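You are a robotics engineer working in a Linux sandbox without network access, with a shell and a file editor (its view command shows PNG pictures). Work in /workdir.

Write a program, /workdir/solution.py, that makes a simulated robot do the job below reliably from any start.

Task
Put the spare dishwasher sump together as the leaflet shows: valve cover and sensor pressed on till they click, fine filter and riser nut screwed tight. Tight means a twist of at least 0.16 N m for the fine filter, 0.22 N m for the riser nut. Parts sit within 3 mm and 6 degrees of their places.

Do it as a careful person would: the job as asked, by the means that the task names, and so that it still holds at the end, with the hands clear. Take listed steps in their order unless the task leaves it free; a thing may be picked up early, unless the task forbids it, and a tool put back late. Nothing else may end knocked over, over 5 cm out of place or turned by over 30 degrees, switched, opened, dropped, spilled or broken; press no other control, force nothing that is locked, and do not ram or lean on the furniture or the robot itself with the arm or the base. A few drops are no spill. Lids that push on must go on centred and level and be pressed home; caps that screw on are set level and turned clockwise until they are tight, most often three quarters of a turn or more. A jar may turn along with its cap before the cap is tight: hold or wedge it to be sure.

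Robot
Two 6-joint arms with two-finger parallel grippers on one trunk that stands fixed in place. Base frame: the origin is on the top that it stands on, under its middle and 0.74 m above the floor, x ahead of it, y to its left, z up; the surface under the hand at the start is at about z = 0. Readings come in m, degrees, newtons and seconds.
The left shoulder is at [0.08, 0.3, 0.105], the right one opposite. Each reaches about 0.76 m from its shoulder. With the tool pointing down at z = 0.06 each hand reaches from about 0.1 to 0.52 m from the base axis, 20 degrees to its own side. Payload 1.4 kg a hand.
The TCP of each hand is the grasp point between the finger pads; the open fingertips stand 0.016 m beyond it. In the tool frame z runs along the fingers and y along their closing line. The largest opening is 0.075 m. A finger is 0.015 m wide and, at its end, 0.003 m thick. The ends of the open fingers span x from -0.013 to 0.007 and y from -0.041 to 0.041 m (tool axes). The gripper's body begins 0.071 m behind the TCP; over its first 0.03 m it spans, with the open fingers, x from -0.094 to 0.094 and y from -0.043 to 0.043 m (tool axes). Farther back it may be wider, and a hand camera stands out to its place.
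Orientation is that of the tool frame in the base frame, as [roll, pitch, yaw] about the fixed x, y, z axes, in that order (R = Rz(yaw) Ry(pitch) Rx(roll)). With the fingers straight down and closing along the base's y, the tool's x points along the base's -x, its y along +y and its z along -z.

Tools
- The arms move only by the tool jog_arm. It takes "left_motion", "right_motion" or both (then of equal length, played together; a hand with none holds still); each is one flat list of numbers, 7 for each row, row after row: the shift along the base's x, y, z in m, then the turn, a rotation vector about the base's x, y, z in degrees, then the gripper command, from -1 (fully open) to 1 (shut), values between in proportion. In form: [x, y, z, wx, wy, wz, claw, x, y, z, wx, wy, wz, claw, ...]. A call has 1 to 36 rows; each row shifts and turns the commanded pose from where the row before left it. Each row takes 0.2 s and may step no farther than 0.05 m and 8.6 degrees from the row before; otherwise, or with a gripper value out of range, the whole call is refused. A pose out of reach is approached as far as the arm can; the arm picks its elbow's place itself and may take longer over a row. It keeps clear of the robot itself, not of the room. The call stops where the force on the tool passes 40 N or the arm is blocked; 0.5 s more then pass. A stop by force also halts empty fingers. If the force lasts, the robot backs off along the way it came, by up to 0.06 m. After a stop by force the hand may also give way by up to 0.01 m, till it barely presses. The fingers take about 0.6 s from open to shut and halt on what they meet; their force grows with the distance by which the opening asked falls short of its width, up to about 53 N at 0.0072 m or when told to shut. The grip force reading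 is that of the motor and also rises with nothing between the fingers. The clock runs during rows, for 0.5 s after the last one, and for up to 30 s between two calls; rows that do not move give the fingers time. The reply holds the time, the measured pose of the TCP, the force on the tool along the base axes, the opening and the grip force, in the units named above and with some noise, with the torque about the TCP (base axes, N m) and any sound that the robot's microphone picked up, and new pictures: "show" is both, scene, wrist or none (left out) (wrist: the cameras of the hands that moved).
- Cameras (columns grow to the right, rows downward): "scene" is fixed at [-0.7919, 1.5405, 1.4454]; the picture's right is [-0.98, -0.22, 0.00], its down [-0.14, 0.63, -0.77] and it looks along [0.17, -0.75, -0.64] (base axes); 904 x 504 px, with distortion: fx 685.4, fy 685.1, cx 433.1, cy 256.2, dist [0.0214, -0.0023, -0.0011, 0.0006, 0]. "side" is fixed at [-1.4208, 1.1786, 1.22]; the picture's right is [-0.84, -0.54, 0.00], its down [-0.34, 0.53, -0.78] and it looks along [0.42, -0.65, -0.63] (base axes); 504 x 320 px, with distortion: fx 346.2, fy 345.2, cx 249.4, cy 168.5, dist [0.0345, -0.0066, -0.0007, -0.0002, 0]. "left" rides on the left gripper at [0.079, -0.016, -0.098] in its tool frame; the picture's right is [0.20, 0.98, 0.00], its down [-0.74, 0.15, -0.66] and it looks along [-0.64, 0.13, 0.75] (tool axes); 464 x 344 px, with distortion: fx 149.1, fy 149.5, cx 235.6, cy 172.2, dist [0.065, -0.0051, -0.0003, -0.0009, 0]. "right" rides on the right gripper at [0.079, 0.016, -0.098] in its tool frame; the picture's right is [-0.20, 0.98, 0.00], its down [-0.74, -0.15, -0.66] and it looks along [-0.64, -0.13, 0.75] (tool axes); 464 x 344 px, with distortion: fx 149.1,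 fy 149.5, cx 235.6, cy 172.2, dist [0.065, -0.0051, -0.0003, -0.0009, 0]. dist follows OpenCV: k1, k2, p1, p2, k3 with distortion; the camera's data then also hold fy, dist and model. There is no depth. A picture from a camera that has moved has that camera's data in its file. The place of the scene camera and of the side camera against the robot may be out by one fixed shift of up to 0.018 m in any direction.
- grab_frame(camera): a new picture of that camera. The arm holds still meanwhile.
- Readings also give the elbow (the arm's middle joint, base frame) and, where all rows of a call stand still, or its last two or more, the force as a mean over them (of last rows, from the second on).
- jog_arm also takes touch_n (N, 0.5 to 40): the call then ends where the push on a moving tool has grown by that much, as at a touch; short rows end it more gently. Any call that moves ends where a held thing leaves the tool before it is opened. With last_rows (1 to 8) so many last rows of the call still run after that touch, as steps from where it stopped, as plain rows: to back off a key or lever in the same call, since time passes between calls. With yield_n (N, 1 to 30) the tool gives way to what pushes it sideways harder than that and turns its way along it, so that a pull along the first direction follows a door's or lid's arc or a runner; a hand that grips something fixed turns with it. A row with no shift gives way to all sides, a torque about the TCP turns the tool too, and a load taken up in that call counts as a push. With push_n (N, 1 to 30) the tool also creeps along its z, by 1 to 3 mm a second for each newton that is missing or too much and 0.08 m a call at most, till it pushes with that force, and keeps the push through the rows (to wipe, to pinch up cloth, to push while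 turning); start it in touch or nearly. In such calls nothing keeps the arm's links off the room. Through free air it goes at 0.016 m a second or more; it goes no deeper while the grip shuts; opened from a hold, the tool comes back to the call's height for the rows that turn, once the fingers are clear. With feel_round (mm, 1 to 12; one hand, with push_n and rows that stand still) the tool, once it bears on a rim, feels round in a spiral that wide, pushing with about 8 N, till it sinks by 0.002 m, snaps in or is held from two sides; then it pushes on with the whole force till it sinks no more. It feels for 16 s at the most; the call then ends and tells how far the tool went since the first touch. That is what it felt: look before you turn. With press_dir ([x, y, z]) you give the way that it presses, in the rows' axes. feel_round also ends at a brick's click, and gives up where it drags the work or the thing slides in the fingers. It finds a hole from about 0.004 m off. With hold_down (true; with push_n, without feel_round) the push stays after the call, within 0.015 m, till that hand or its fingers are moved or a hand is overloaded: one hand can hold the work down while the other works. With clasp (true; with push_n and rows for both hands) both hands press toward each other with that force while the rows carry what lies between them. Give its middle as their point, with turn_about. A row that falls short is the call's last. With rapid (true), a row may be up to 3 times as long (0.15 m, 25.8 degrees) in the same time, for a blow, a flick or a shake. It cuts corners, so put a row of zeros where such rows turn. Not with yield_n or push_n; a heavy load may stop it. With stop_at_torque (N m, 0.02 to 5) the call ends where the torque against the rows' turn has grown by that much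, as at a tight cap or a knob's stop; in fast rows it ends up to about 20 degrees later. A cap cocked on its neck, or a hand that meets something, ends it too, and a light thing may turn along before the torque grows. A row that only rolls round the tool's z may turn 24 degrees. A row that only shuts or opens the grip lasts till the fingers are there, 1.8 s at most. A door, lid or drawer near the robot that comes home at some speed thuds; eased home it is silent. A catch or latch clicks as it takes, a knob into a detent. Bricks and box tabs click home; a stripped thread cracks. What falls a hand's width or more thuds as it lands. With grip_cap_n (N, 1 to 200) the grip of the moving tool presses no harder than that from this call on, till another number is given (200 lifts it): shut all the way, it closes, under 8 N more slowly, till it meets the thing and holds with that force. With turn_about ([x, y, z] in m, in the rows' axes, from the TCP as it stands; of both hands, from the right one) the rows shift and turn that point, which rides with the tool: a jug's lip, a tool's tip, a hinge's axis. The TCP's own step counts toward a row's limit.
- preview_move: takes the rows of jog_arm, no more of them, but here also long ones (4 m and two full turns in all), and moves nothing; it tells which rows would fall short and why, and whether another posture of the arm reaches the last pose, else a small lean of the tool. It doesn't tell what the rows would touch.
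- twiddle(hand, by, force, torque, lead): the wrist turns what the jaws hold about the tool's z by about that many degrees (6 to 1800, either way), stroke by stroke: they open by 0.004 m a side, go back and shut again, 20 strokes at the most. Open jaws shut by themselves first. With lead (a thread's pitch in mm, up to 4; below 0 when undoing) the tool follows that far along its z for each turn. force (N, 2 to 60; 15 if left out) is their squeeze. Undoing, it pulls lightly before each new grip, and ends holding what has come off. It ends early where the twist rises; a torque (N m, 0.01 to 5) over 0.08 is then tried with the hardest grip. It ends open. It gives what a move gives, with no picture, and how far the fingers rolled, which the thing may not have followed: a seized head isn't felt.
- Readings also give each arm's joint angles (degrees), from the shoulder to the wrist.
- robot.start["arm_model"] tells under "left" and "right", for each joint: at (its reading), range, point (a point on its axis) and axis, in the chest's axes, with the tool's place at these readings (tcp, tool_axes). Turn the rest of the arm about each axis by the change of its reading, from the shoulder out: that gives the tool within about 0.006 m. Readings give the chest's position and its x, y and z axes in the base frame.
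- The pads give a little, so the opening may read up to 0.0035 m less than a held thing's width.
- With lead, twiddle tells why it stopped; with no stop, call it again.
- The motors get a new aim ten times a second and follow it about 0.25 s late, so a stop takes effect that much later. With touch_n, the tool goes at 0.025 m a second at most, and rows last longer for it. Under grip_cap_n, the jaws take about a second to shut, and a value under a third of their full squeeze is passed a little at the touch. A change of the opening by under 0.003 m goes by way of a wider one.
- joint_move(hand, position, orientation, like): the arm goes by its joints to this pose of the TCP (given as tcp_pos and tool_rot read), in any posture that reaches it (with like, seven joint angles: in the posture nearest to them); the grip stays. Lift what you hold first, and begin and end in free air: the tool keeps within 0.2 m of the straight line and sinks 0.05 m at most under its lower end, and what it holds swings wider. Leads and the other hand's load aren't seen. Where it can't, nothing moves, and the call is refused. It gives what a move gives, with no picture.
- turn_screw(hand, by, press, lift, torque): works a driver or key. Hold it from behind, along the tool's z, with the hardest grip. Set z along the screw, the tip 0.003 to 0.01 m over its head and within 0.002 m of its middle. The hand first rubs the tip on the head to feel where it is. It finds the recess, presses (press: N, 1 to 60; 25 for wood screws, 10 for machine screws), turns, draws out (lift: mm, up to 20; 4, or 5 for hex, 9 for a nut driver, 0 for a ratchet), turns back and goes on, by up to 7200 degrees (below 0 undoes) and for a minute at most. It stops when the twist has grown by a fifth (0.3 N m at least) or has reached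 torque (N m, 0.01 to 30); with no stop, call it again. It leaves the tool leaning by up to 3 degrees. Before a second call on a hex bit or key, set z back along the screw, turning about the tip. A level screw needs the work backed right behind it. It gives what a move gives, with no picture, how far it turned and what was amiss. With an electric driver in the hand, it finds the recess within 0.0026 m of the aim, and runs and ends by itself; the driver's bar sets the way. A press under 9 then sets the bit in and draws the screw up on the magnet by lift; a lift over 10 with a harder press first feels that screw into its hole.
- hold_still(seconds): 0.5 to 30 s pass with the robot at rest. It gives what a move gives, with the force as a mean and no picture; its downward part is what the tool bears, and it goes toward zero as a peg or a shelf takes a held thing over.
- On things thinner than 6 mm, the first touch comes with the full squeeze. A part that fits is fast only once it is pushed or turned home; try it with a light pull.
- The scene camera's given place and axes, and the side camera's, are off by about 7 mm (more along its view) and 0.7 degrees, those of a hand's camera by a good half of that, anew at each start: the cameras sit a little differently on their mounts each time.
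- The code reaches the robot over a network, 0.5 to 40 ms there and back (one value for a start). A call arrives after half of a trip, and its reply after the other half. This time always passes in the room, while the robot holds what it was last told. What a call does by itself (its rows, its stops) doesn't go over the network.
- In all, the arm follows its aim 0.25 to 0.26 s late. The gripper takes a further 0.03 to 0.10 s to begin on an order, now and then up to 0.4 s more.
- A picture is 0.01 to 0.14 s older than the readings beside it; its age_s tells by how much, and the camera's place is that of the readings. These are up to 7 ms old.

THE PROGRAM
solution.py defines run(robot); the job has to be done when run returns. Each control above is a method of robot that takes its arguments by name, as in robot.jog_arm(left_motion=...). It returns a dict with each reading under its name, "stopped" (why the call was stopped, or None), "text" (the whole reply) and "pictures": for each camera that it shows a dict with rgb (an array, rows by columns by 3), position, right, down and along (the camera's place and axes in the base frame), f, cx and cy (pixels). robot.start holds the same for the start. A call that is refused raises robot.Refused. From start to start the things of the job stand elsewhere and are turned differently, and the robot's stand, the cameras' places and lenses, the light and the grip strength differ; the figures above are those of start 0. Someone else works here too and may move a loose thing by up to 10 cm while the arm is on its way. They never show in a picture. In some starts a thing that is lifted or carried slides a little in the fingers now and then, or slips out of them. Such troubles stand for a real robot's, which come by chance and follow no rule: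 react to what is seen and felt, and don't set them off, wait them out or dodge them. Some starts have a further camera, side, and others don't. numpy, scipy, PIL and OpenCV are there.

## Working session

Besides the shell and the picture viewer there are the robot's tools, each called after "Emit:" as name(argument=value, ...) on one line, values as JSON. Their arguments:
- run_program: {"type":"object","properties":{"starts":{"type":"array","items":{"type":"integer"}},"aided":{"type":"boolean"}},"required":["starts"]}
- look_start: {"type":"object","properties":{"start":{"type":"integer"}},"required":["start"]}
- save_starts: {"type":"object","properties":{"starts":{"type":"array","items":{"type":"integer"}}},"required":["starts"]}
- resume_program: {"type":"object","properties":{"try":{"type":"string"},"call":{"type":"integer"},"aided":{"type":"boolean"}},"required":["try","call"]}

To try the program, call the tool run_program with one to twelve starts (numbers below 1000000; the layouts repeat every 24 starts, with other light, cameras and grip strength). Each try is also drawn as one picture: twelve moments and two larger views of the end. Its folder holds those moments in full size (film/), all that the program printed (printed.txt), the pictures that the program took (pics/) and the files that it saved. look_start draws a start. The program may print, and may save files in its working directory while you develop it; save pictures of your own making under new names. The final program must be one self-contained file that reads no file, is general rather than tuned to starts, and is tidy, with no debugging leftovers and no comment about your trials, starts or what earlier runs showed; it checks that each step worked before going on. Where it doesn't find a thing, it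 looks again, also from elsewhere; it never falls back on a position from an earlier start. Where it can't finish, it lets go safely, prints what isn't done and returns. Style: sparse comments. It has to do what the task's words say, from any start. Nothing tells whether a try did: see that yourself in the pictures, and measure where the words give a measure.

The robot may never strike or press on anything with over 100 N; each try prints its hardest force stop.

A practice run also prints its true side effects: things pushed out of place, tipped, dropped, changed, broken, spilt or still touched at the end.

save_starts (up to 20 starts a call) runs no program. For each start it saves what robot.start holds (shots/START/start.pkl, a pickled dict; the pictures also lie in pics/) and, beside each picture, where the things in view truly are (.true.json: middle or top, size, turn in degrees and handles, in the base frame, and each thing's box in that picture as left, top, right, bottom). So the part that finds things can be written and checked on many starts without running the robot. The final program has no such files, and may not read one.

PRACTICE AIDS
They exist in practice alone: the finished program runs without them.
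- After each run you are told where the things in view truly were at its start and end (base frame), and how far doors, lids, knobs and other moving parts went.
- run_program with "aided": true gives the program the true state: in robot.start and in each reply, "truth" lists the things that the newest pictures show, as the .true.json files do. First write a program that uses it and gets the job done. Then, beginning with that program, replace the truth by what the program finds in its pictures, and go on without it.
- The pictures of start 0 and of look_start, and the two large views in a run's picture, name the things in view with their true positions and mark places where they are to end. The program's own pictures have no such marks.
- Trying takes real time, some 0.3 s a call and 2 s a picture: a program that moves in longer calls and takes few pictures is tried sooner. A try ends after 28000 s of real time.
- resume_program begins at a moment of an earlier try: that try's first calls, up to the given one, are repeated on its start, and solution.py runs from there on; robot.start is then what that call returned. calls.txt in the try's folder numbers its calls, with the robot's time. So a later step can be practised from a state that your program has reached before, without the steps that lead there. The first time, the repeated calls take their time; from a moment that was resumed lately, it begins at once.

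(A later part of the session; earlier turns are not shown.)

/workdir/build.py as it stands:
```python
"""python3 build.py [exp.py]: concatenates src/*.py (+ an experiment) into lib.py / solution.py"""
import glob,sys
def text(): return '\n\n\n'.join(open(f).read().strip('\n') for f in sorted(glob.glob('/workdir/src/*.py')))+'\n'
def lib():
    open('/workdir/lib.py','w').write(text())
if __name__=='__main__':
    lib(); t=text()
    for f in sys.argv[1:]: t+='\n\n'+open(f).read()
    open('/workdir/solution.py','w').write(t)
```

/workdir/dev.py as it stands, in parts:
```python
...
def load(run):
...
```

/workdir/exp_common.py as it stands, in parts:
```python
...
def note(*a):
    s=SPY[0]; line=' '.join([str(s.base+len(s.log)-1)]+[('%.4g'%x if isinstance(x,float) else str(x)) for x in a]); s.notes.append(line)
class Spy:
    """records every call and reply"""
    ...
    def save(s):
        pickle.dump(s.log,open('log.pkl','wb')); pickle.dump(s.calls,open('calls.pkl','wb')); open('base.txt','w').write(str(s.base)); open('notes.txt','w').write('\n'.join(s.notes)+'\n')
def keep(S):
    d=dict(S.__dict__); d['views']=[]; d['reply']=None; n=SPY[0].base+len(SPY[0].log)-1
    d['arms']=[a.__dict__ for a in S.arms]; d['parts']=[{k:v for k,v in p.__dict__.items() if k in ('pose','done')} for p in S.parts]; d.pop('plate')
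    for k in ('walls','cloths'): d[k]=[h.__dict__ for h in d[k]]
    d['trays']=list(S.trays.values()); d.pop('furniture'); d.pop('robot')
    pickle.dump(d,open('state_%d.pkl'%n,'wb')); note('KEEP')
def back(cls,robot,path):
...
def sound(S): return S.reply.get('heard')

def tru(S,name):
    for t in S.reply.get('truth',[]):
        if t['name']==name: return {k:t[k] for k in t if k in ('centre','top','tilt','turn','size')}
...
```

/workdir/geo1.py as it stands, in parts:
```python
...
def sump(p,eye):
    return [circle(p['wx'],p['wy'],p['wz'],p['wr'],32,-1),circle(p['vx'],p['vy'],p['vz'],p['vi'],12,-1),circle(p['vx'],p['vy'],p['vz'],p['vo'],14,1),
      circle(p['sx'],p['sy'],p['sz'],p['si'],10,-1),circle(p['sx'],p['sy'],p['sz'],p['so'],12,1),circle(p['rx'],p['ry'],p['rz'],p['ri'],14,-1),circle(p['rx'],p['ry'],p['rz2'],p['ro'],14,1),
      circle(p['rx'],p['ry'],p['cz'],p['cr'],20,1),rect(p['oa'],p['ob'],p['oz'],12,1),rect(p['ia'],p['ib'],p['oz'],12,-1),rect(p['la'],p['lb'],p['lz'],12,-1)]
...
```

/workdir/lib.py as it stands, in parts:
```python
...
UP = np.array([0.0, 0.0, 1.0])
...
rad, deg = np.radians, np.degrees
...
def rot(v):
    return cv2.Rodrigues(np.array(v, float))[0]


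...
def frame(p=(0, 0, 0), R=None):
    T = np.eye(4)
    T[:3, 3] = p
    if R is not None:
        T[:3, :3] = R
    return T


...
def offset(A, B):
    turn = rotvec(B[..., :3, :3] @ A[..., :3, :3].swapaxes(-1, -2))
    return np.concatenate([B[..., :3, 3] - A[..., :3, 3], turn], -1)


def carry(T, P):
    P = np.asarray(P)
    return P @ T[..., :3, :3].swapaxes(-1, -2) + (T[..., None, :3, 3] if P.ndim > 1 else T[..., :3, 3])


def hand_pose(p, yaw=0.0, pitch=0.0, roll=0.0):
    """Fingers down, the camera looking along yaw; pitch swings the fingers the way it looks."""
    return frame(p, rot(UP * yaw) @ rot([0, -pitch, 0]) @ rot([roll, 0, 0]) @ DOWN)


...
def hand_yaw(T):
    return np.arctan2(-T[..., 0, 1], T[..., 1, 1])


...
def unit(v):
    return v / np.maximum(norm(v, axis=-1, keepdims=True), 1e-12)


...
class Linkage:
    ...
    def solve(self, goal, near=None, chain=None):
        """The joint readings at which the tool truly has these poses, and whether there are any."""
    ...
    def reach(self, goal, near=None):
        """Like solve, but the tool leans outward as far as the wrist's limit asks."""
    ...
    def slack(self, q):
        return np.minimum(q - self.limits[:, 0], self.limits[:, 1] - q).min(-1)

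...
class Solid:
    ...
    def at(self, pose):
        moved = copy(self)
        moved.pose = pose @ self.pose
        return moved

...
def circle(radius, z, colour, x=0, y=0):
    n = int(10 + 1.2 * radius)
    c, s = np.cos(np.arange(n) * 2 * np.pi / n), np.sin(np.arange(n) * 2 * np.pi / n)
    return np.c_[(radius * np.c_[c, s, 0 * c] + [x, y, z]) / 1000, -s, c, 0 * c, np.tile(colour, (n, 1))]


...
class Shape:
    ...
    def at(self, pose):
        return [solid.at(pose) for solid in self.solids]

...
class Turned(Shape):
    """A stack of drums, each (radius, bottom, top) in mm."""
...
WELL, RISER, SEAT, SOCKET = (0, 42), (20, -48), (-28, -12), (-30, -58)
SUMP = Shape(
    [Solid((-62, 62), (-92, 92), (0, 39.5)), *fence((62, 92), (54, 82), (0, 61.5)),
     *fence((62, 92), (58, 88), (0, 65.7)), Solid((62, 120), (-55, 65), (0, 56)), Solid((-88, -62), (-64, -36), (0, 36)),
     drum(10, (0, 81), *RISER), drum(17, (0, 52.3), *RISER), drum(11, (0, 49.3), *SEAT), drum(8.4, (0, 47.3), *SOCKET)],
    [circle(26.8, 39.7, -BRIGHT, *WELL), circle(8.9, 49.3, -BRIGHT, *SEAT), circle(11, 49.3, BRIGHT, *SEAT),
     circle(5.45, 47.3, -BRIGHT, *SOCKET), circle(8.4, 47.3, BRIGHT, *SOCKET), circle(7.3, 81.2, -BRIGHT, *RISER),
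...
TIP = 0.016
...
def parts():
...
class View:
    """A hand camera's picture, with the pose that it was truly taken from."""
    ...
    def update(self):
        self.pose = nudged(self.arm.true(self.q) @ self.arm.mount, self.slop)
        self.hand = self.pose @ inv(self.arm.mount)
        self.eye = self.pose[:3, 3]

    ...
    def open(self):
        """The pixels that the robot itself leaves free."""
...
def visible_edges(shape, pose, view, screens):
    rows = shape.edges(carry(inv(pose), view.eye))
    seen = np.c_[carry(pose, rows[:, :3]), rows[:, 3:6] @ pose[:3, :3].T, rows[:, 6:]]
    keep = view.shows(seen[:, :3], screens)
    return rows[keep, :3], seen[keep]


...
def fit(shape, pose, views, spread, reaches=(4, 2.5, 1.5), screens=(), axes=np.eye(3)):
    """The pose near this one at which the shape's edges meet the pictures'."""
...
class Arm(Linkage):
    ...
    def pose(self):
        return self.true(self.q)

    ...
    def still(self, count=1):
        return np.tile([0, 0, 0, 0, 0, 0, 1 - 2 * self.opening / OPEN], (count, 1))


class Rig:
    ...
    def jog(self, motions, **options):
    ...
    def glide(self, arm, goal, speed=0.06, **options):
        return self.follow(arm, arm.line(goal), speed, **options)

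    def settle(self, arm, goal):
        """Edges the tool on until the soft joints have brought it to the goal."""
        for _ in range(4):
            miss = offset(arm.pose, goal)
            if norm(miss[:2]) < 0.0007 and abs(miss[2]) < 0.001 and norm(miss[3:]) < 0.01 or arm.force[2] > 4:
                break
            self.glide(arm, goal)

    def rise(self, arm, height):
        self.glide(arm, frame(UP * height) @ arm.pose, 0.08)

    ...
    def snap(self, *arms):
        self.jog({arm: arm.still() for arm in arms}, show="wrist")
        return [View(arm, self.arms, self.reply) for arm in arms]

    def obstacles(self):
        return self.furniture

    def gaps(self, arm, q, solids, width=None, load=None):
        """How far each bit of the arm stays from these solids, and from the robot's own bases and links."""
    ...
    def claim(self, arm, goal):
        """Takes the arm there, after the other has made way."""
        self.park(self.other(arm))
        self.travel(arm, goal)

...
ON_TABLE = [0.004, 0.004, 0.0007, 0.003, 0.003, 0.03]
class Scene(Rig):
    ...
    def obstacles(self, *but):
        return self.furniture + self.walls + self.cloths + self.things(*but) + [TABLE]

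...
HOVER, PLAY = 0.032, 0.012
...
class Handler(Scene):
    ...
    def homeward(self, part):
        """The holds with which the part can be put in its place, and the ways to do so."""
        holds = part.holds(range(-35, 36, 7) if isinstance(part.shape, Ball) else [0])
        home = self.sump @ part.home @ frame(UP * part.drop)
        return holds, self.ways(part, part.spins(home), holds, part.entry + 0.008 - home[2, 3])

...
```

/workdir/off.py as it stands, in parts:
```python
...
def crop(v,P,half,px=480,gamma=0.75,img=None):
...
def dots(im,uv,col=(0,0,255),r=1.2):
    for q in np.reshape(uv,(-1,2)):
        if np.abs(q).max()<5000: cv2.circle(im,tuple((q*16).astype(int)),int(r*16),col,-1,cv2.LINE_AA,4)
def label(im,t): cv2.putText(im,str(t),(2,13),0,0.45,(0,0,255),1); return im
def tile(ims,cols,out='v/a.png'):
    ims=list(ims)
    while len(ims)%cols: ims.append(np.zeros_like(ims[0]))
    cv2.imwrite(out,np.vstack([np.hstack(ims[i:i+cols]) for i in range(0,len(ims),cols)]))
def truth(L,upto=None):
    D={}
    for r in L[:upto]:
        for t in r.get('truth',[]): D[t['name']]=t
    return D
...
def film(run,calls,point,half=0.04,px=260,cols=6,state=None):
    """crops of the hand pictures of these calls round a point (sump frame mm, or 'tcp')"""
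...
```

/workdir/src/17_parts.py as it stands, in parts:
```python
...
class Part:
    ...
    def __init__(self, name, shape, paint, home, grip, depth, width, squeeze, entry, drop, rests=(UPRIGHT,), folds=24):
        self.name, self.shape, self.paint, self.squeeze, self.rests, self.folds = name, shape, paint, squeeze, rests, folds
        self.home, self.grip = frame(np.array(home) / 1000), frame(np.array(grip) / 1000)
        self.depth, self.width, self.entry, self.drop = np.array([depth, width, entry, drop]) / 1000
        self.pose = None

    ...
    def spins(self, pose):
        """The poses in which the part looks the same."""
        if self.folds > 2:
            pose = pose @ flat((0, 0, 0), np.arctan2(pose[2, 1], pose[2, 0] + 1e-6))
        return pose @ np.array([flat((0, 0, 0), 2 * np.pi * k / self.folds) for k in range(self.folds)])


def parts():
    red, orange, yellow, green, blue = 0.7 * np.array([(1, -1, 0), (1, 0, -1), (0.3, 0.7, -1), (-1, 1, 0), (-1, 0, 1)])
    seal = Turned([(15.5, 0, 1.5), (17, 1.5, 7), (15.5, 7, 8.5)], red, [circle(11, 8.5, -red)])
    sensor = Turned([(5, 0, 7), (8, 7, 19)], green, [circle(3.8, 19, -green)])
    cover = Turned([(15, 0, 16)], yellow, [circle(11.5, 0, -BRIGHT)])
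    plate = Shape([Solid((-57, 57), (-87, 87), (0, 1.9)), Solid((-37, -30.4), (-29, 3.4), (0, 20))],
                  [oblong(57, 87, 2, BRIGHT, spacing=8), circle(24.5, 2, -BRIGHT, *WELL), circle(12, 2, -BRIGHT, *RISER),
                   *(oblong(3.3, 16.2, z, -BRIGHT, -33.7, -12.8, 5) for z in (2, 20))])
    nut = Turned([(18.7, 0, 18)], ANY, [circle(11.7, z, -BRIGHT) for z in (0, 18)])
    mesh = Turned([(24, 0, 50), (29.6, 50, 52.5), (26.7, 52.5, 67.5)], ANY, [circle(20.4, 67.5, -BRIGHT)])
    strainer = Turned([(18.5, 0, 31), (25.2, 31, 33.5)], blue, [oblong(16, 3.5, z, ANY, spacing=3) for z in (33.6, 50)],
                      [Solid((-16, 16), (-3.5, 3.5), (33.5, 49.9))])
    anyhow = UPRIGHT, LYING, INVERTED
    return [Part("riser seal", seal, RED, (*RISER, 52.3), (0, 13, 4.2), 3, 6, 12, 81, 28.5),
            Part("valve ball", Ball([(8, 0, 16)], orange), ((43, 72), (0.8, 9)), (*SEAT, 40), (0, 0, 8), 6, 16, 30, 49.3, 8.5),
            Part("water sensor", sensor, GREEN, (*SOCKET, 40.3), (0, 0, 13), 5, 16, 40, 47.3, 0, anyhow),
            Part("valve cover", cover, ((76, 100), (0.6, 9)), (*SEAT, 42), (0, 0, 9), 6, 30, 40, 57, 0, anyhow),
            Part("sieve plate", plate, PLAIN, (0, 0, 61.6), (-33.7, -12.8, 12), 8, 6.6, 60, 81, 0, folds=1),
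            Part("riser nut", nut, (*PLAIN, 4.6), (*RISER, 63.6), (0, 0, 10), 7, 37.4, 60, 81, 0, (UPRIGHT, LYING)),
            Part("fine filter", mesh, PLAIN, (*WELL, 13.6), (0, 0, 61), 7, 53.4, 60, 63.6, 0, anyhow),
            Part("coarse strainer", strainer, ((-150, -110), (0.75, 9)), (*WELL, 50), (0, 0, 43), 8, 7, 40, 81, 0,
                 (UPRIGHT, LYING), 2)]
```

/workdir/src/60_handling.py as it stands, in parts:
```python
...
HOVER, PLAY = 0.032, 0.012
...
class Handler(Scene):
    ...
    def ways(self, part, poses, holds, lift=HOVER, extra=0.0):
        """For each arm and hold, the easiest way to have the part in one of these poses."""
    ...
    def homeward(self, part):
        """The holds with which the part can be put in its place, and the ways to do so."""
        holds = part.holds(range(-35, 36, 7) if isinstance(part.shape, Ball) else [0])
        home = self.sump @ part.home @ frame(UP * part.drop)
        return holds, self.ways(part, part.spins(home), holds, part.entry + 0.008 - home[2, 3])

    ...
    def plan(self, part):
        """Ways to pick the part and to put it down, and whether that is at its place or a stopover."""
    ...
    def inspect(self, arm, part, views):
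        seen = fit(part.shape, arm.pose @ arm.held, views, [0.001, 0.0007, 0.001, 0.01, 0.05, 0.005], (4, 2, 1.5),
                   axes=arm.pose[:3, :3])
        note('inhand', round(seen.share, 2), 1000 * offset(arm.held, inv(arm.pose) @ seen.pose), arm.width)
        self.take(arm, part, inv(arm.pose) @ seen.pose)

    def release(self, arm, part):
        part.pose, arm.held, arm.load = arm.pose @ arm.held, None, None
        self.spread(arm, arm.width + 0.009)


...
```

Emit:
resume_program(try="012_start24", call=150, aided=true)

```text
start 24: the program ran to its end; ended at 274 s after 22 calls; force stops 0; side effects: none; picture: runs/013_start24/film.png
truly, at the start (base frame, m): spare sump unit middle [0.319, 0.159, 0.041], turned -91.0 degrees; riser seal middle [0.207, 0.387, 0.016], turned -81.0 degrees; sieve plate middle [0.227, 0.458, 0.025], turned 161.0 degrees; coarse strainer middle [0.376, -0.162, 0.029], turned 140.0 degrees; valve cover middle [0.31, -0.104, 0.012], turned 136.0 degrees; water sensor middle [0.107, -0.017, 0.01], turned -61.0 degrees; fine filter middle [0.303, -0.259, 0.034], turned -104.0 degrees; riser nut middle [0.281, -0.165, 0.013], turned 38.0 degrees; red tea towel middle [0.35, -0.327, 0.02], its own corners [[0.226, -0.326, 0.001], [0.316, -0.373, 0.001], [0.474, -0.258, 0.001], [0.396, -0.364, 0.02]], 19% lying open; blue parts tray middle [0.284, 0.399, 0.008], turned -81.0 degrees; beige parts tray middle [0.309, -0.091, 0.007], turned -88.0 degrees; sump leaflet middle [0.61, 0.17, 0.133], turned -91.0 degrees; linen box middle [0.311, 0.156, -0.137], turned 0.0 degrees; green glass cloth middle [0.303, 0.647, 0.022], its own corners [[0.358, 0.699, 0.007], [0.318, 0.6, 0.001], [0.367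, 0.617, 0.032], [0.238, 0.773, 0.001]], 25% lying open; new impeller middle [0.361, 0.316, -0.3], turned -90.0 degrees; axle cap middle [0.351, -0.222, -0.301], turned -90.0 degrees
truly, at the end (base frame, m): spare sump unit middle [0.319, 0.159, 0.041], turned -91.0 degrees; riser seal middle [0.316, 0.108, 0.079], turned -137.0 degrees; sieve plate middle [0.229, 0.462, 0.025], turned 161.0 degrees; coarse strainer middle [0.376, -0.162, 0.029], turned 140.0 degrees; valve cover middle [0.273, 0.148, 0.051], turned 97.0 degrees; water sensor middle [0.27, 0.102, 0.051], turned 34.0 degrees; fine filter middle [0.303, -0.259, 0.034], turned -104.0 degrees; riser nut middle [0.281, -0.165, 0.013], turned 38.0 degrees; beige parts tray middle [0.309, -0.091, 0.007], turned -88.0 degrees; red tea towel middle [0.35, -0.327, 0.02], its own corners [[0.226, -0.326, 0.001], [0.316, -0.373, 0.001], [0.474, -0.258, 0.001], [0.396, -0.364, 0.02]], 19% lying open; linen box middle [0.311, 0.156, -0.137], turned 0.0 degrees; sump leaflet middle [0.61, 0.17, 0.133], turned -91.0 degrees; blue parts tray middle [0.285, 0.4, 0.008], turned -81.0 degrees; drain pump motor middle [0.361, 0.156, -0.271], turned -90.0 degrees; scrap tray middle [0.361, -0.004, -0.306], turned -90.0 degrees
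```

```bash
cd /workdir && cat runs/013_start24/notes.txt | cut -c1-300
```

```text
154 touch None [ 0.3 -0.7 -2.2 -1.8 -7.1 -1.8] [-0.4  0.7  2.9] None
155 push 6 [ 0.5 -0.9 -3.2 -4.1 -8.  -0.1] [ 1.2 -0.6  6.7] None snap
156 {'centre': [0.273, 0.148, 0.051], 'size': [0.03, 0.03, 0.016], 'tilt': 0}
158 {'centre': [0.273, 0.148, 0.051], 'size': [0.03, 0.03, 0.016], 'tilt': 0}
165 touch 80 None [0.2 2.  2.6 9.9 3.2 0. ] [-1.   1.   0.2] None
166 {'centre': [0.317, 0.109, 0.081], 'size': [0.034, 0.034, 0.009], 'tilt': 29}
167 touch 70 None [-2.9  0.9  3.5 -2.   6.  -0.1] [-2.6  1.4  2.1] None
168 {'centre': [0.317, 0.108, 0.08], 'size': [0.034, 0.034, 0.009], 'tilt': 40}
169 touch 62 None [-1.9  1.6 10.5 -4.4  4.9  1.7] [ 0.7 -1.1 11.4] None
170 {'centre': [0.317, 0.107, 0.079], 'size': [0.034, 0.034, 0.009], 'tilt': 43}
172 {'centre': [0.316, 0.108, 0.079], 'size': [0.034, 0.034, 0.009], 'tilt': 43}
172 KEEP
```

```bash
cd /workdir && python3 - <<'E'
from off import *
L,V,d=film('012_start24',[61,66,68,70,72],(20,-48,80),0.04,300,5); a=cv2.imread('v/a.png')
L,V,d=film('013_start24',range(160,173),(20,-48,80),0.04,300,5); b=cv2.imread('v/a.png'); print(a.shape,b.shape)
cv2.imwrite('v/a.png',np.vstack([a,b[:300]]))
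L=pickle.load(open('runs/012_start24/log.pkl','rb'))
for i in (59,61,66,68,70,72): print(i,L[i-48]['left_tcp_pos'],L[i-48]['left_grip_width'],[(t['centre'],t['tilt'],t['foot_top_z']) for t in L[i-48]['truth'] if t['name']=='riser seal'])
E
```

```text
(300, 1500, 3) (300, 1500, 3)
59 [0.1938, 0.375, 0.0591] 0.0072 [([0.206, 0.387, 0.047], 6, [0.04, 0.054])]
61 [0.3095, 0.115, 0.1098] 0.0072 [([0.322, 0.111, 0.098], 7, [0.091, 0.105])]
66 [0.3072, 0.1131, 0.1016] 0.0072 [([0.319, 0.109, 0.089], 7, [0.082, 0.096])]
68 [0.3061, 0.1134, 0.099] 0.0072 [([0.318, 0.109, 0.087], 7, [0.08, 0.094])]
70 [0.3059, 0.1132, 0.0989] 0.0162 [([0.318, 0.109, 0.08], 32, [0.067, 0.093])]
72 [0.3067, 0.1142, 0.1362] 0.0162 [([0.318, 0.109, 0.08], 32, [0.067, 0.093])]
```

View /workdir/v/a.png

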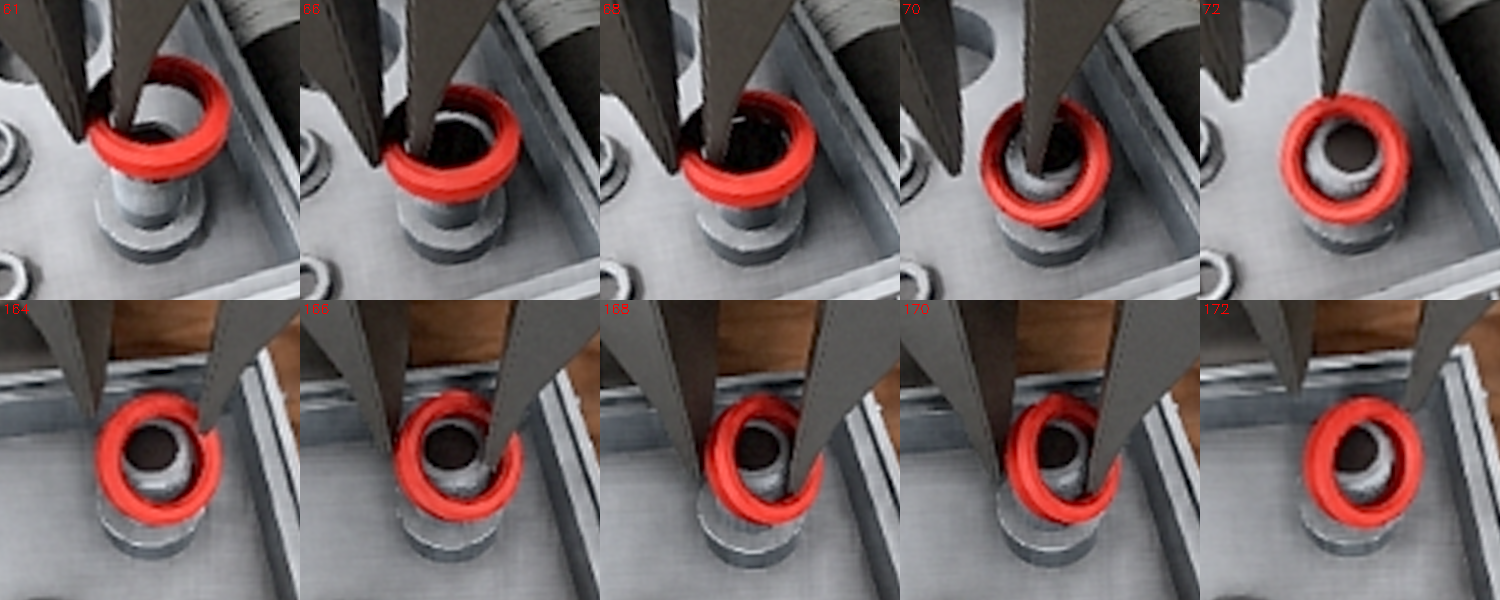

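```bash
cd /workdir && cat >> off.py <<'E'
def state(run,n):
    d=pickle.load(open(f'runs/{run}/state_{n}.pkl','rb')); arms=[]
    for x in d['arms']: a=Arm.__new__(Arm); a.__dict__.update(x); arms.append(a)
    return d,arms
def views(run,arms,calls):
    L=pickle.load(open(f'runs/{run}/log.pkl','rb')); base=int(open(f'runs/{run}/base.txt').read()); V=[]
    for i in calls:
        for a in arms:
            if a.side in L[i-base].get('pictures',{}): V.append(View(a,arms,L[i-base])); V[-1].i=i; V[-1].truth={t['name']:t for t in L[i-base].get('truth',[])}
    return V
def overlay(v,items,P,half=0.03,px=500):
    im,f=crop(v,P,half,px)
    for (shape,pose,*scr),col in zip(items,[(0,255,0),(255,0,0),(0,255,255),(255,0,255)]*3):
        dots(im,f(visible_edges(shape,pose,v,scr[0] if scr else ())[1][:,:3]),col)
    return label(im,v.i)
E
python3 - <<'E'
from off import *
d,arms=state('012_start24',59); a=arms[0]; seal=parts()[0]; ims=[]
for v in views('012_start24',arms,[50,59,61,66,68]):
    if v.i==50:
        p=state('009_start24',48)[0]['parts'][0]['pose']; print(p[:3,3]); ims.append(overlay(v,[(seal.shape,p)],p[:3,3],0.026)); continue
    p0=v.hand@a.held
    f=fit(seal.shape,p0,[v],[0.002,0.002,0.002,0.15,0.15,0.005],(4,2,1.5),axes=v.hand[:3,:3])
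    s=fit(SUMP,d['sump'],[v],ON_TABLE,(4,2,1.5),seal.shape.at(f.pose)).pose
    print(v.i,f.share,1000*offset(a.held,inv(v.hand)@f.pose),'in sump',1000*carry(inv(s)@f.pose,[0,0,0.0042]),deg(np.arccos(f.pose[2,2])),v.truth['riser seal']['centre'],1000*carry(f.pose,[0,0,0.0042]),deg(hand_yaw(v.hand)))
    ims.append(overlay(v,[(seal.shape,f.pose),(SUMP,s,seal.shape.at(f.pose))],f.pose[:3,3],0.026))
print(1000*carry(s,np.array([[20,-48,0],[-28,-12,0],[-30,-58,0]])/1000))
tile(ims,3)
E
```

```text
[0.2127 0.3831 0.012 ]
59 0.8780487804878049 [ -0.9523  -0.0377   1.1904  -9.845  -40.7718  -0.0009] in sump [-102.5352  225.6334   44.6488] 3.1019463595482923 [0.206, 0.387, 0.047] [210.3816 383.7282  44.566 ] 133.18605919948692
61 0.9047619047619048 [ -0.2718  -0.0695   0.4519 -10.8884  -9.1761  -0.0005] in sump [ 22.63   -46.2716  95.5692] 0.3645870294211666 [0.322, 0.111, 0.098] [324.9863 106.3802  95.7719] 70.21398048697017
66 0.9047619047619048 [ -0.1679   0.0027   0.2329 -20.7037 -10.1007   0.0006] in sump [ 19.5568 -49.2106  87.3382] 1.4811683743027682 [0.319, 0.109, 0.089] [322.4937 104.3924  87.5637] 69.63641873513774
68 0.8809523809523809 [ -0.1287  -0.0024   0.2052 -18.7768 -10.4997  -0.0001] in sump [ 18.7245 -48.7513  84.7937] 0.8087651709771118 [0.318, 0.109, 0.087] [321.4555 104.6318  85.1641] 69.61689503802481
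[[322.8697 105.3315   0.3721]
 [276.1875 143.0245   0.3076]
 [272.5442  97.1254   0.3058]]
```

View /workdir/v/a.png

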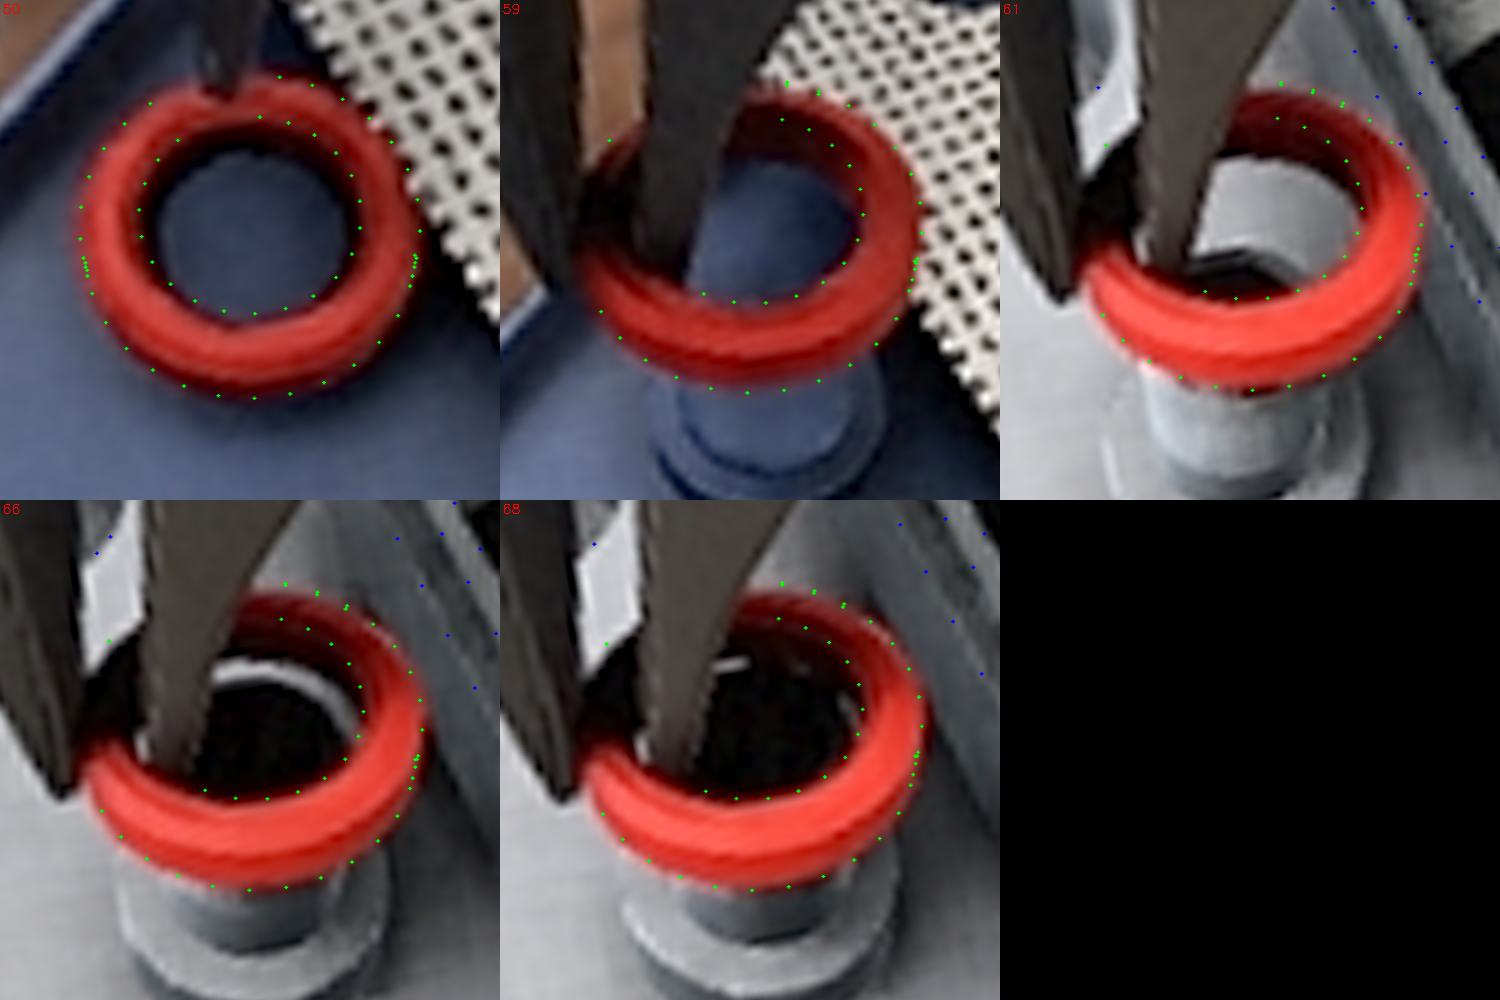

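```bash
cd /workdir && python3 - <<'E'
from off import *
red=0.7*np.array([1,-1,0])
def cap(R,r,h,inner):
    k=r*(1-np.cos(rad(40))); j=r*(1-np.sin(rad(40)))
    return Turned([(R+r*0.5,0.13*r,r*0.6),(R+r*0.92,r*0.6,h-r*0.6),(R+r*0.5,h-r*0.6,h-0.13*r)],red,[circle(R-r*0.77,h-r*0.36,-red)] if inner else [])
d,arms=state('012_start24',59); a=arms[0]; ims=[]
p=state('009_start24',48)[0]['parts'][0]['pose']
V=views('012_start24',arms,[50,59,61,66,68])
for args in [(14,3,8.5,1),(14,3,8.5,0),(14.2,3,8.5,0),(14,3,9,0),(14.5,2.6,8.5,1)]:
  sh=cap(*args); print(args)
  for v in V:
    p0=v.hand@a.held if v.i>50 else p
    f=fit(sh,p0,[v],[0.003,0.003,0.003,0.2,0.2,0.005],(4,2,1.5,1.5),axes=v.hand[:3,:3])
    s=fit(SUMP,d['sump'],[v],ON_TABLE,(4,2,1.5),sh.at(f.pose)).pose
    print(' ',v.i,round(f.share,2),'in sump',(1000*carry(inv(s)@f.pose,[0,0,0.0042])).round(1),'axis in hand',deg(f.pose[:3,2]@v.hand[:3,:3])[:2].round(1),round(deg(np.arccos(f.pose[2,2])),1),v.truth['riser seal']['centre'],v.truth['riser seal']['tilt'])
    if args==(14,3,8.5,1): ims.append(overlay(v,[(sh,f.pose)],f.pose[:3,3],0.024))
tile(ims,3)
E
```

```text
(14, 3, 8.5, 1)
  50 0.9 in sump [-100.2  225.    16.5] axis in hand [ 1.5 -1.4] 1.8 [0.207, 0.387, 0.016] 0
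  59 0.8 in sump [-101.1  224.1   48. ] axis in hand [-2.1  3.5] 3.7 [0.206, 0.387, 0.047] 6
  61 0.91 in sump [ 21.8 -48.2  98.6] axis in hand [-3.4  3.7] 5.9 [0.322, 0.111, 0.098] 7
  66 0.88 in sump [ 18.8 -51.2  90.4] axis in hand [-4.   4.1] 6.1 [0.319, 0.109, 0.089] 7
  68 0.88 in sump [ 17.9 -50.7  87.8] axis in hand [-4.   4.5] 6.8 [0.318, 0.109, 0.087] 7
(14, 3, 8.5, 0)
  50 0.98 in sump [-100.   224.8   18.8] axis in hand [-6.   0.7] 6.2 [0.207, 0.387, 0.016] 0
  59 0.97 in sump [-101.5  224.8   46.6] axis in hand [-0.2  2.7] 2.4 [0.206, 0.387, 0.047] 6
  61 0.94 in sump [ 22.  -47.8  98. ] axis in hand [-2.2  3.4] 5.0 [0.322, 0.111, 0.098] 7
  66 0.94 in sump [ 19.  -50.8  89.6] axis in hand [-2.7  3.8] 5.0 [0.319, 0.109, 0.089] 7
  68 0.91 in sump [ 18.1 -50.5  87.3] axis in hand [-2.8  3.5] 5.3 [0.318, 0.109, 0.087] 7
(14.2, 3, 8.5, 0)
  50 0.95 in sump [-100.5  225.3   17.4] axis in hand [-5.9  0.2] 5.9 [0.207, 0.387, 0.016] 0
  59 0.93 in sump [-101.9  225.    46.2] axis in hand [-1.   2.4] 2.2 [0.206, 0.387, 0.047] 6
  61 0.94 in sump [ 22.1 -47.3  97.2] axis in hand [-2.5  3.1] 4.9 [0.322, 0.111, 0.098] 7
  66 0.91 in sump [ 19.1 -50.4  89. ] axis in hand [-3.2  3.3] 5.0 [0.319, 0.109, 0.089] 7
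  68 0.94 in sump [ 18.3 -49.8  86.4] axis in hand [-2.8  3.2] 5.1 [0.318, 0.109, 0.087] 7
(14, 3, 9, 0)
  50 0.93 in sump [-100.1  224.8   18.3] axis in hand [-7.1  0.9] 7.2 [0.207, 0.387, 0.016] 0
  59 0.93 in sump [-101.6  224.8   46.4] axis in hand [-1.4  2.2] 2.2 [0.206, 0.387, 0.047] 6
  61 0.94 in sump [ 22.  -47.8  97.6] axis in hand [-3.2  3. ] 5.3 [0.322, 0.111, 0.098] 7
  66 0.91 in sump [ 18.9 -51.   89.6] axis in hand [-3.9  3.3] 5.5 [0.319, 0.109, 0.089] 7
  68 0.94 in sump [ 18.1 -50.4  86.9] axis in hand [-3.6  3.2] 5.7 [0.318, 0.109, 0.087] 7
(14.5, 2.6, 8.5, 1)
  50 0.71 in sump [-100.7  225.4   16.3] axis in hand [-2.4 -0.5] 2.5 [0.207, 0.387, 0.016] 0
  59 0.81 in sump [-101.   223.7   48.7] axis in hand [-4.2  1.9] 4.3 [0.206, 0.387, 0.047] 6
  61 0.81 in sump [ 22.2 -47.5  97.3] axis in hand [-4.4  5.8] 8.2 [0.322, 0.111, 0.098] 7
  66 0.81 in sump [ 19.  -50.6  89.2] axis in hand [-5.2  6.8] 8.9 [0.319, 0.109, 0.089] 7
  68 0.79 in sump [ 18.3 -49.9  86.4] axis in hand [-4.8  6.7] 9.1 [0.318, 0.109, 0.087] 7
```

View /workdir/v/a.png

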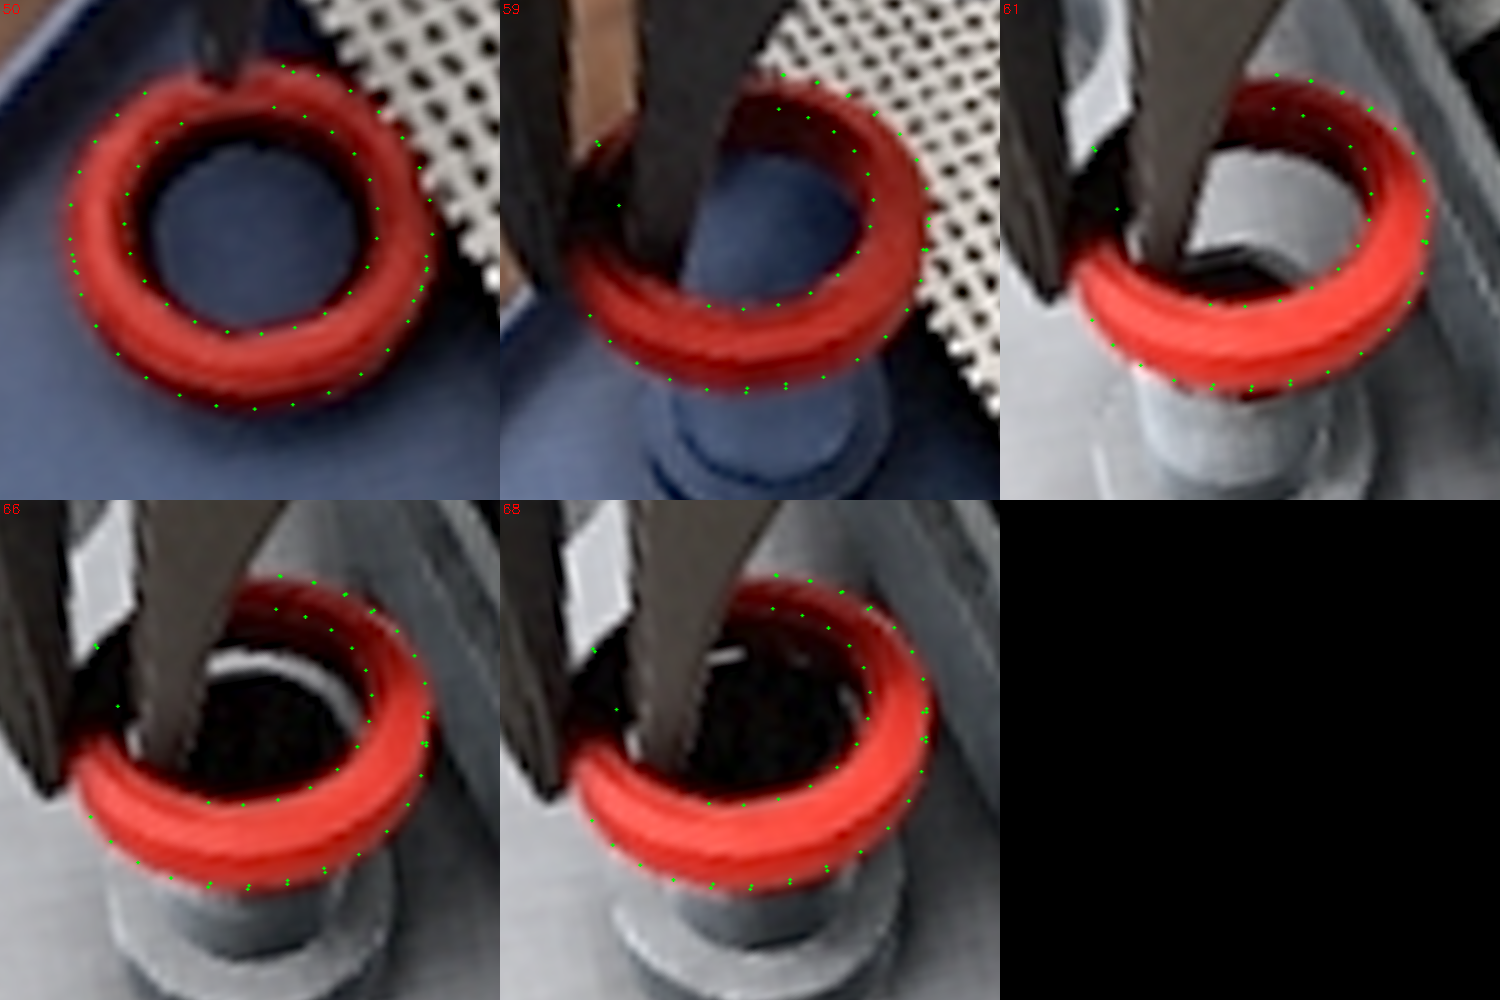

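```bash
cd /workdir
python3 - <<'E'
s=open('/workdir/src/17_parts.py').read()
s=s.replace("Turned([(15.5, 0, 1.5), (17, 1.5, 7), (15.5, 7, 8.5)], red, [circle(11, 8.5, -red)])","Turned([(15.5, 0, 1.4), (16.8, 1.4, 6.3), (15.5, 6.3, 7.7)], red, [circle(11.7, 7, -red)])")
s=s.replace("(*RISER, 52.3), (0, 13, 4.2), 3, 6, 12, 81, 28.5)","(*RISER, 52.7), (0, 14, 3.8), 3, 6, 12, 86, 26)")
s=s.replace("(*SEAT, 42), (0, 0, 9), 6, 30, 40, 57, 0","(*SEAT, 42.5), (0, 0, 9), 6, 30, 40, 57, 0")
s=s.replace("self.depth, self.width, self.entry, self.drop = np.array([depth, width, entry, drop]) / 1000","self.depth, self.width, self.entry = np.array([depth, width, entry]) / 1000\n        self.drop = frame(UP * drop / 1000, rot([rad(20) * (name == 'riser seal'), 0, 0]))")
open('/workdir/src/17_parts.py','w').write(s)
s=open('/workdir/src/60_handling.py').read()
s=s.replace("""        home = self.sump @ part.home @ frame(UP * part.drop)
        return holds, self.ways(part, part.spins(home), holds, part.entry + 0.008 - home[2, 3])""","""        homes = part.spins(self.sump @ part.home) @ part.drop
        return holds, self.ways(part, homes, holds, part.entry + 0.008 - homes[0, 2, 3])""")
s=s.replace("[0.001, 0.0007, 0.001, 0.01, 0.05, 0.005], (4, 2, 1.5),","[0.0015, 0.001, 0.0015, 0.1 if part is self.parts[0] else 0.01, 0.06, 0.01], (4, 2, 1.5),")
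open('/workdir/src/60_handling.py','w').write(s)
E
cat > exp_ins.py <<'E'
def fetch(S,part):
    for k in range(4):
        pick,put,final=S.plan(part); arm=pick.arm
        if S.pick(part,pick):
            S.inspect(arm,part,S.snap(arm))
            if final: keep(S); return put
            S.claim(arm,arm.reach(frame(UP*HOVER)@put.hand,put.q)[0]); S.inspect(arm,part,S.snap(arm)); hand=put.hand@inv(put.hold)@inv(arm.held)
            stop=S.glide(arm,frame(-UP*0.002)@hand,touch_n=7); note('setdown',stop,1000*offset(hand,arm.pose)); S.release(arm,part); S.rise(arm,HOVER); S.snap(arm); note(tru(S,part.name),1000*part.middle)
def look(S,arm,part):
    V=S.snap(arm); S.inspect(arm,part,V); f=fit(SUMP,S.sump,V,ON_TABLE,(4,2,1.5),part.shape.at(arm.pose@arm.held)+[s for p in S.parts if p.pose is not None for s in p.shape.at(p.pose)])
    note('sump',round(f.share,2),1000*offset(S.sump,f.pose),'part',1000*carry(inv(f.pose)@arm.pose@arm.held,UP*part.shape.height/2),tru(S,part.name)); return f.pose
def over(S,part,put):
    arm=put.arm; home=put.hand@inv(put.hold); lift=part.entry+0.008-home[2,3]
    S.claim(arm,arm.reach(frame(UP*lift)@home@inv(arm.held),put.q)[0])
    return look(S,arm,part)@inv(S.sump)@home
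def insert(S,part,put,shift=np.eye(4),extra=0.002):
    arm=put.arm; home=over(S,part,put)@shift; hand=home@inv(arm.held); near=frame(UP*(part.entry+0.003-home[2,3]))@hand
    S.glide(arm,near); S.settle(arm,near); note('near',1000*offset(near,arm.pose)); look(S,arm,part)
    stop=S.glide(arm,frame(-UP*extra)@hand,touch_n=7); note('in',stop and stop[:60],1000*offset(hand,arm.pose),arm.force,sound(S)); look(S,arm,part)
    return hand
def away(S,arm,part):
    S.release(arm,part); S.snap(arm); S.rise(arm,0.03); S.snap(arm); part.pose=S.sump@part.home; keep(S); note(tru(S,part.name))
def poke(S,arm,point,opening):
    hand=frame(carry(S.sump,np.array(point)/1000)+UP*TIP,hand_pose((0,0,0),hand_yaw(arm.pose))[:3,:3])
    arm.opening=opening; S.claim(arm,arm.reach(frame(UP*0.006)@hand,arm.q)[0]); S.settle(arm,frame(UP*0.006)@hand)
    S.glide(arm,frame(-UP*0.002)@hand,touch_n=7); S.jog({arm:arm.still(5)},push_n=12); note('poke',1000*offset(hand,arm.pose),arm.force,sound(S)); S.rise(arm,0.04)
E
cat > exp7.py <<'E'
def run(robot):
    robot=Spy(robot); S=back(Handler,robot,'/workdir/runs/009_start24/state_48.pkl'); seal,ball,sensor,cover,plate,nut,mesh,strainer=S.parts
    try:
        put=fetch(S,seal); arm=put.arm; hand=insert(S,seal,put,frame((0,-0.0015,0)),0)
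        side=unit(hand[:3,1]*[1,1,0]); S.glide(arm,frame(side*0.0045)@hand); note('pull',1000*offset(hand,arm.pose)); look(S,arm,seal); away(S,arm,seal)
        put=fetch(S,ball); insert(S,ball,put); away(S,put.arm,ball)
        put=fetch(S,sensor); arm=put.arm; insert(S,sensor,put); away(S,arm,sensor); poke(S,arm,(*SOCKET,60),0.006)
        put=fetch(S,cover); arm=put.arm; insert(S,cover,put); away(S,arm,cover); poke(S,arm,(*SEAT,60),0.012); keep(S)
        put=fetch(S,plate); arm=put.arm; insert(S,plate,put); away(S,arm,plate)
        put=fetch(S,nut); arm=put.arm; insert(S,nut,put); keep(S)
    except Exception: print(traceback.format_exc())
    finally: robot.save()
E
python3 build.py exp_common.py exp_ins.py exp7.py
```

```text
(no output)
```

Emit:
resume_program(try="009_start24", call=48, aided=true)

```text
start 24: the program ran to its end; ended at 105 s after 0 calls; force stops 0; side effects: none; picture: runs/014_start24/film.png
truly, at the start (base frame, m): spare sump unit middle [0.319, 0.159, 0.041], turned -91.0 degrees; riser seal middle [0.207, 0.387, 0.016], turned -81.0 degrees; sieve plate middle [0.227, 0.458, 0.025], turned 161.0 degrees; coarse strainer middle [0.376, -0.162, 0.029], turned 140.0 degrees; valve cover middle [0.31, -0.104, 0.012], turned 136.0 degrees; water sensor middle [0.107, -0.017, 0.01], turned -61.0 degrees; fine filter middle [0.303, -0.259, 0.034], turned -104.0 degrees; riser nut middle [0.281, -0.165, 0.013], turned 38.0 degrees; red tea towel middle [0.35, -0.327, 0.02], its own corners [[0.226, -0.326, 0.001], [0.316, -0.373, 0.001], [0.474, -0.258, 0.001], [0.396, -0.364, 0.02]], 19% lying open; blue parts tray middle [0.284, 0.399, 0.008], turned -81.0 degrees; beige parts tray middle [0.309, -0.091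, 0.007], turned -88.0 degrees; sump leaflet middle [0.61, 0.17, 0.133], turned -91.0 degrees; linen box middle [0.311, 0.156, -0.137], turned 0.0 degrees; green glass cloth middle [0.303, 0.647, 0.022], its own corners [[0.358, 0.699, 0.007], [0.318, 0.6, 0.001], [0.367, 0.617, 0.032], [0.238, 0.773, 0.001]], 25% lying open; new impeller middle [0.361, 0.316, -0.3], turned -90.0 degrees; axle cap middle [0.351, -0.222, -0.301], turned -90.0 degrees
truly, at the end (base frame, m): spare sump unit middle [0.319, 0.159, 0.041], turned -91.0 degrees; riser seal middle [0.207, 0.387, 0.016], turned -81.0 degrees; sieve plate middle [0.227, 0.458, 0.025], turned 161.0 degrees; coarse strainer middle [0.376, -0.162, 0.029], turned 140.0 degrees; valve cover middle [0.31, -0.104, 0.012], turned 136.0 degrees; water sensor middle [0.107, -0.017, 0.01], turned -61.0 degrees; fine filter middle [0.303, -0.259, 0.034], turned -104.0 degrees; riser nut middle [0.281, -0.165, 0.013], turned 38.0 degrees; blue parts tray middle [0.284, 0.399, 0.008], turned -81.0 degrees; red tea towel middle [0.35, -0.327, 0.02], its own corners [[0.226, -0.326, 0.001], [0.316, -0.373, 0.001], [0.474, -0.258, 0.001], [0.396, -0.364, 0.02]], 19% lying open; green glass cloth middle [0.303, 0.647, 0.022], its own corners [[0.358, 0.699, 0.007], [0.318, 0.6, 0.001], [0.367, 0.617, 0.032], [0.238, 0.773, 0.001]], 25% lying open; beige parts tray middle [0.309, -0.091, 0.007], turned -88.0 degrees; linen box middle [0.311, 0.156, -0.137], turned 0.0 degrees; hub nut middle [0.203, 0.458, -0.3], turned -90.0 degrees
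Traceback (most recent call last):
  File "solution.py", line 1352, in run
    put=fetch(S,seal); arm=put.arm; hand=insert(S,seal,put,frame((0,-0.0015,0)),0)
  File "solution.py", line 1323, in fetch
    pick,put,final=S.plan(part); arm=pick.arm
                   ~~~~~~^^^^^^
  File "solution.py", line 1230, in plan
    raise Trouble(f"no hand can move the {part.name} from where it lies")
<run_path>.Trouble: no hand can move the riser seal from where it lies
```

```bash
cd /workdir && cat runs/014_start24/notes.txt | sed "s/'size': \[[^]]*\], //" | cut -c1-260
```

```text
(no output)
```

```bash
cd /workdir && cat >> off.py <<'E'
def handler(path,cls=None):
    import types
    g=dict(vars(_lib)); exec(open('exp_common.py').read(),g); return g['back'](cls or Handler,None,path)
E
python3 - <<'E'
from off import *
S=handler('runs/009_start24/state_48.pkl'); p=S.parts[0]; print(p.pose[:3,3])
holds,homes=S.homeward(p); print([w.cost for w in homes]); print([w.cost for w in S.ways(p,p.spins(p.pose),holds)])
h=p.spins(S.sump@p.home)@p.drop@holds[0]; a=S.arms[0]; q,f=a.solve(h); print(f*1, deg(a.slack(q)).round())
print((1000*S.gaps(a,q,S.obstacles(p),p.width+PLAY).min(1)).round(1))
E
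```

```text
[0.2 0.4 0. ]
[np.float64(inf), np.float64(inf)]
[np.float64(0.5564294473952487), np.float64(inf)]
[1 1 1 1 1 1 1 1 1 1 1 1 1 1 1 1 1 1 1 1 1 1 1 1] [  0.  -4.  -6.  -7.  -7.  -6.  -3.  -4. -19. -35. -52. -53. -34. -15.   3.  21.  37.  38.  35.  30.  24.  18.  11.   5.]
[-0.7 -0.7 -0.7 -0.7 -0.7 -0.7 -0.7 -0.7 -0.7 -0.7 -0.7 -0.7 -0.7 -0.7 -0.7 -0.7 -0.7 -0.7 -0.7 -0.7 -0.7 -0.7 -0.7 -0.7]
```

```bash
cd /workdir && sed -i 's/3, 6, 12, 86, 26)/3, 6, 12, 87, 27.3)/' src/17_parts.py && sed -i 's/frame((0,-0.0015,0)),0)/frame((0,-0.0015,0)),0.0015)/; s/frame(side\*0.0045)@hand/frame(side*0.0045-UP*0.001)@hand/' exp7.py && python3 build.py exp_common.py exp_ins.py exp7.py
```

```text
(no output)
```

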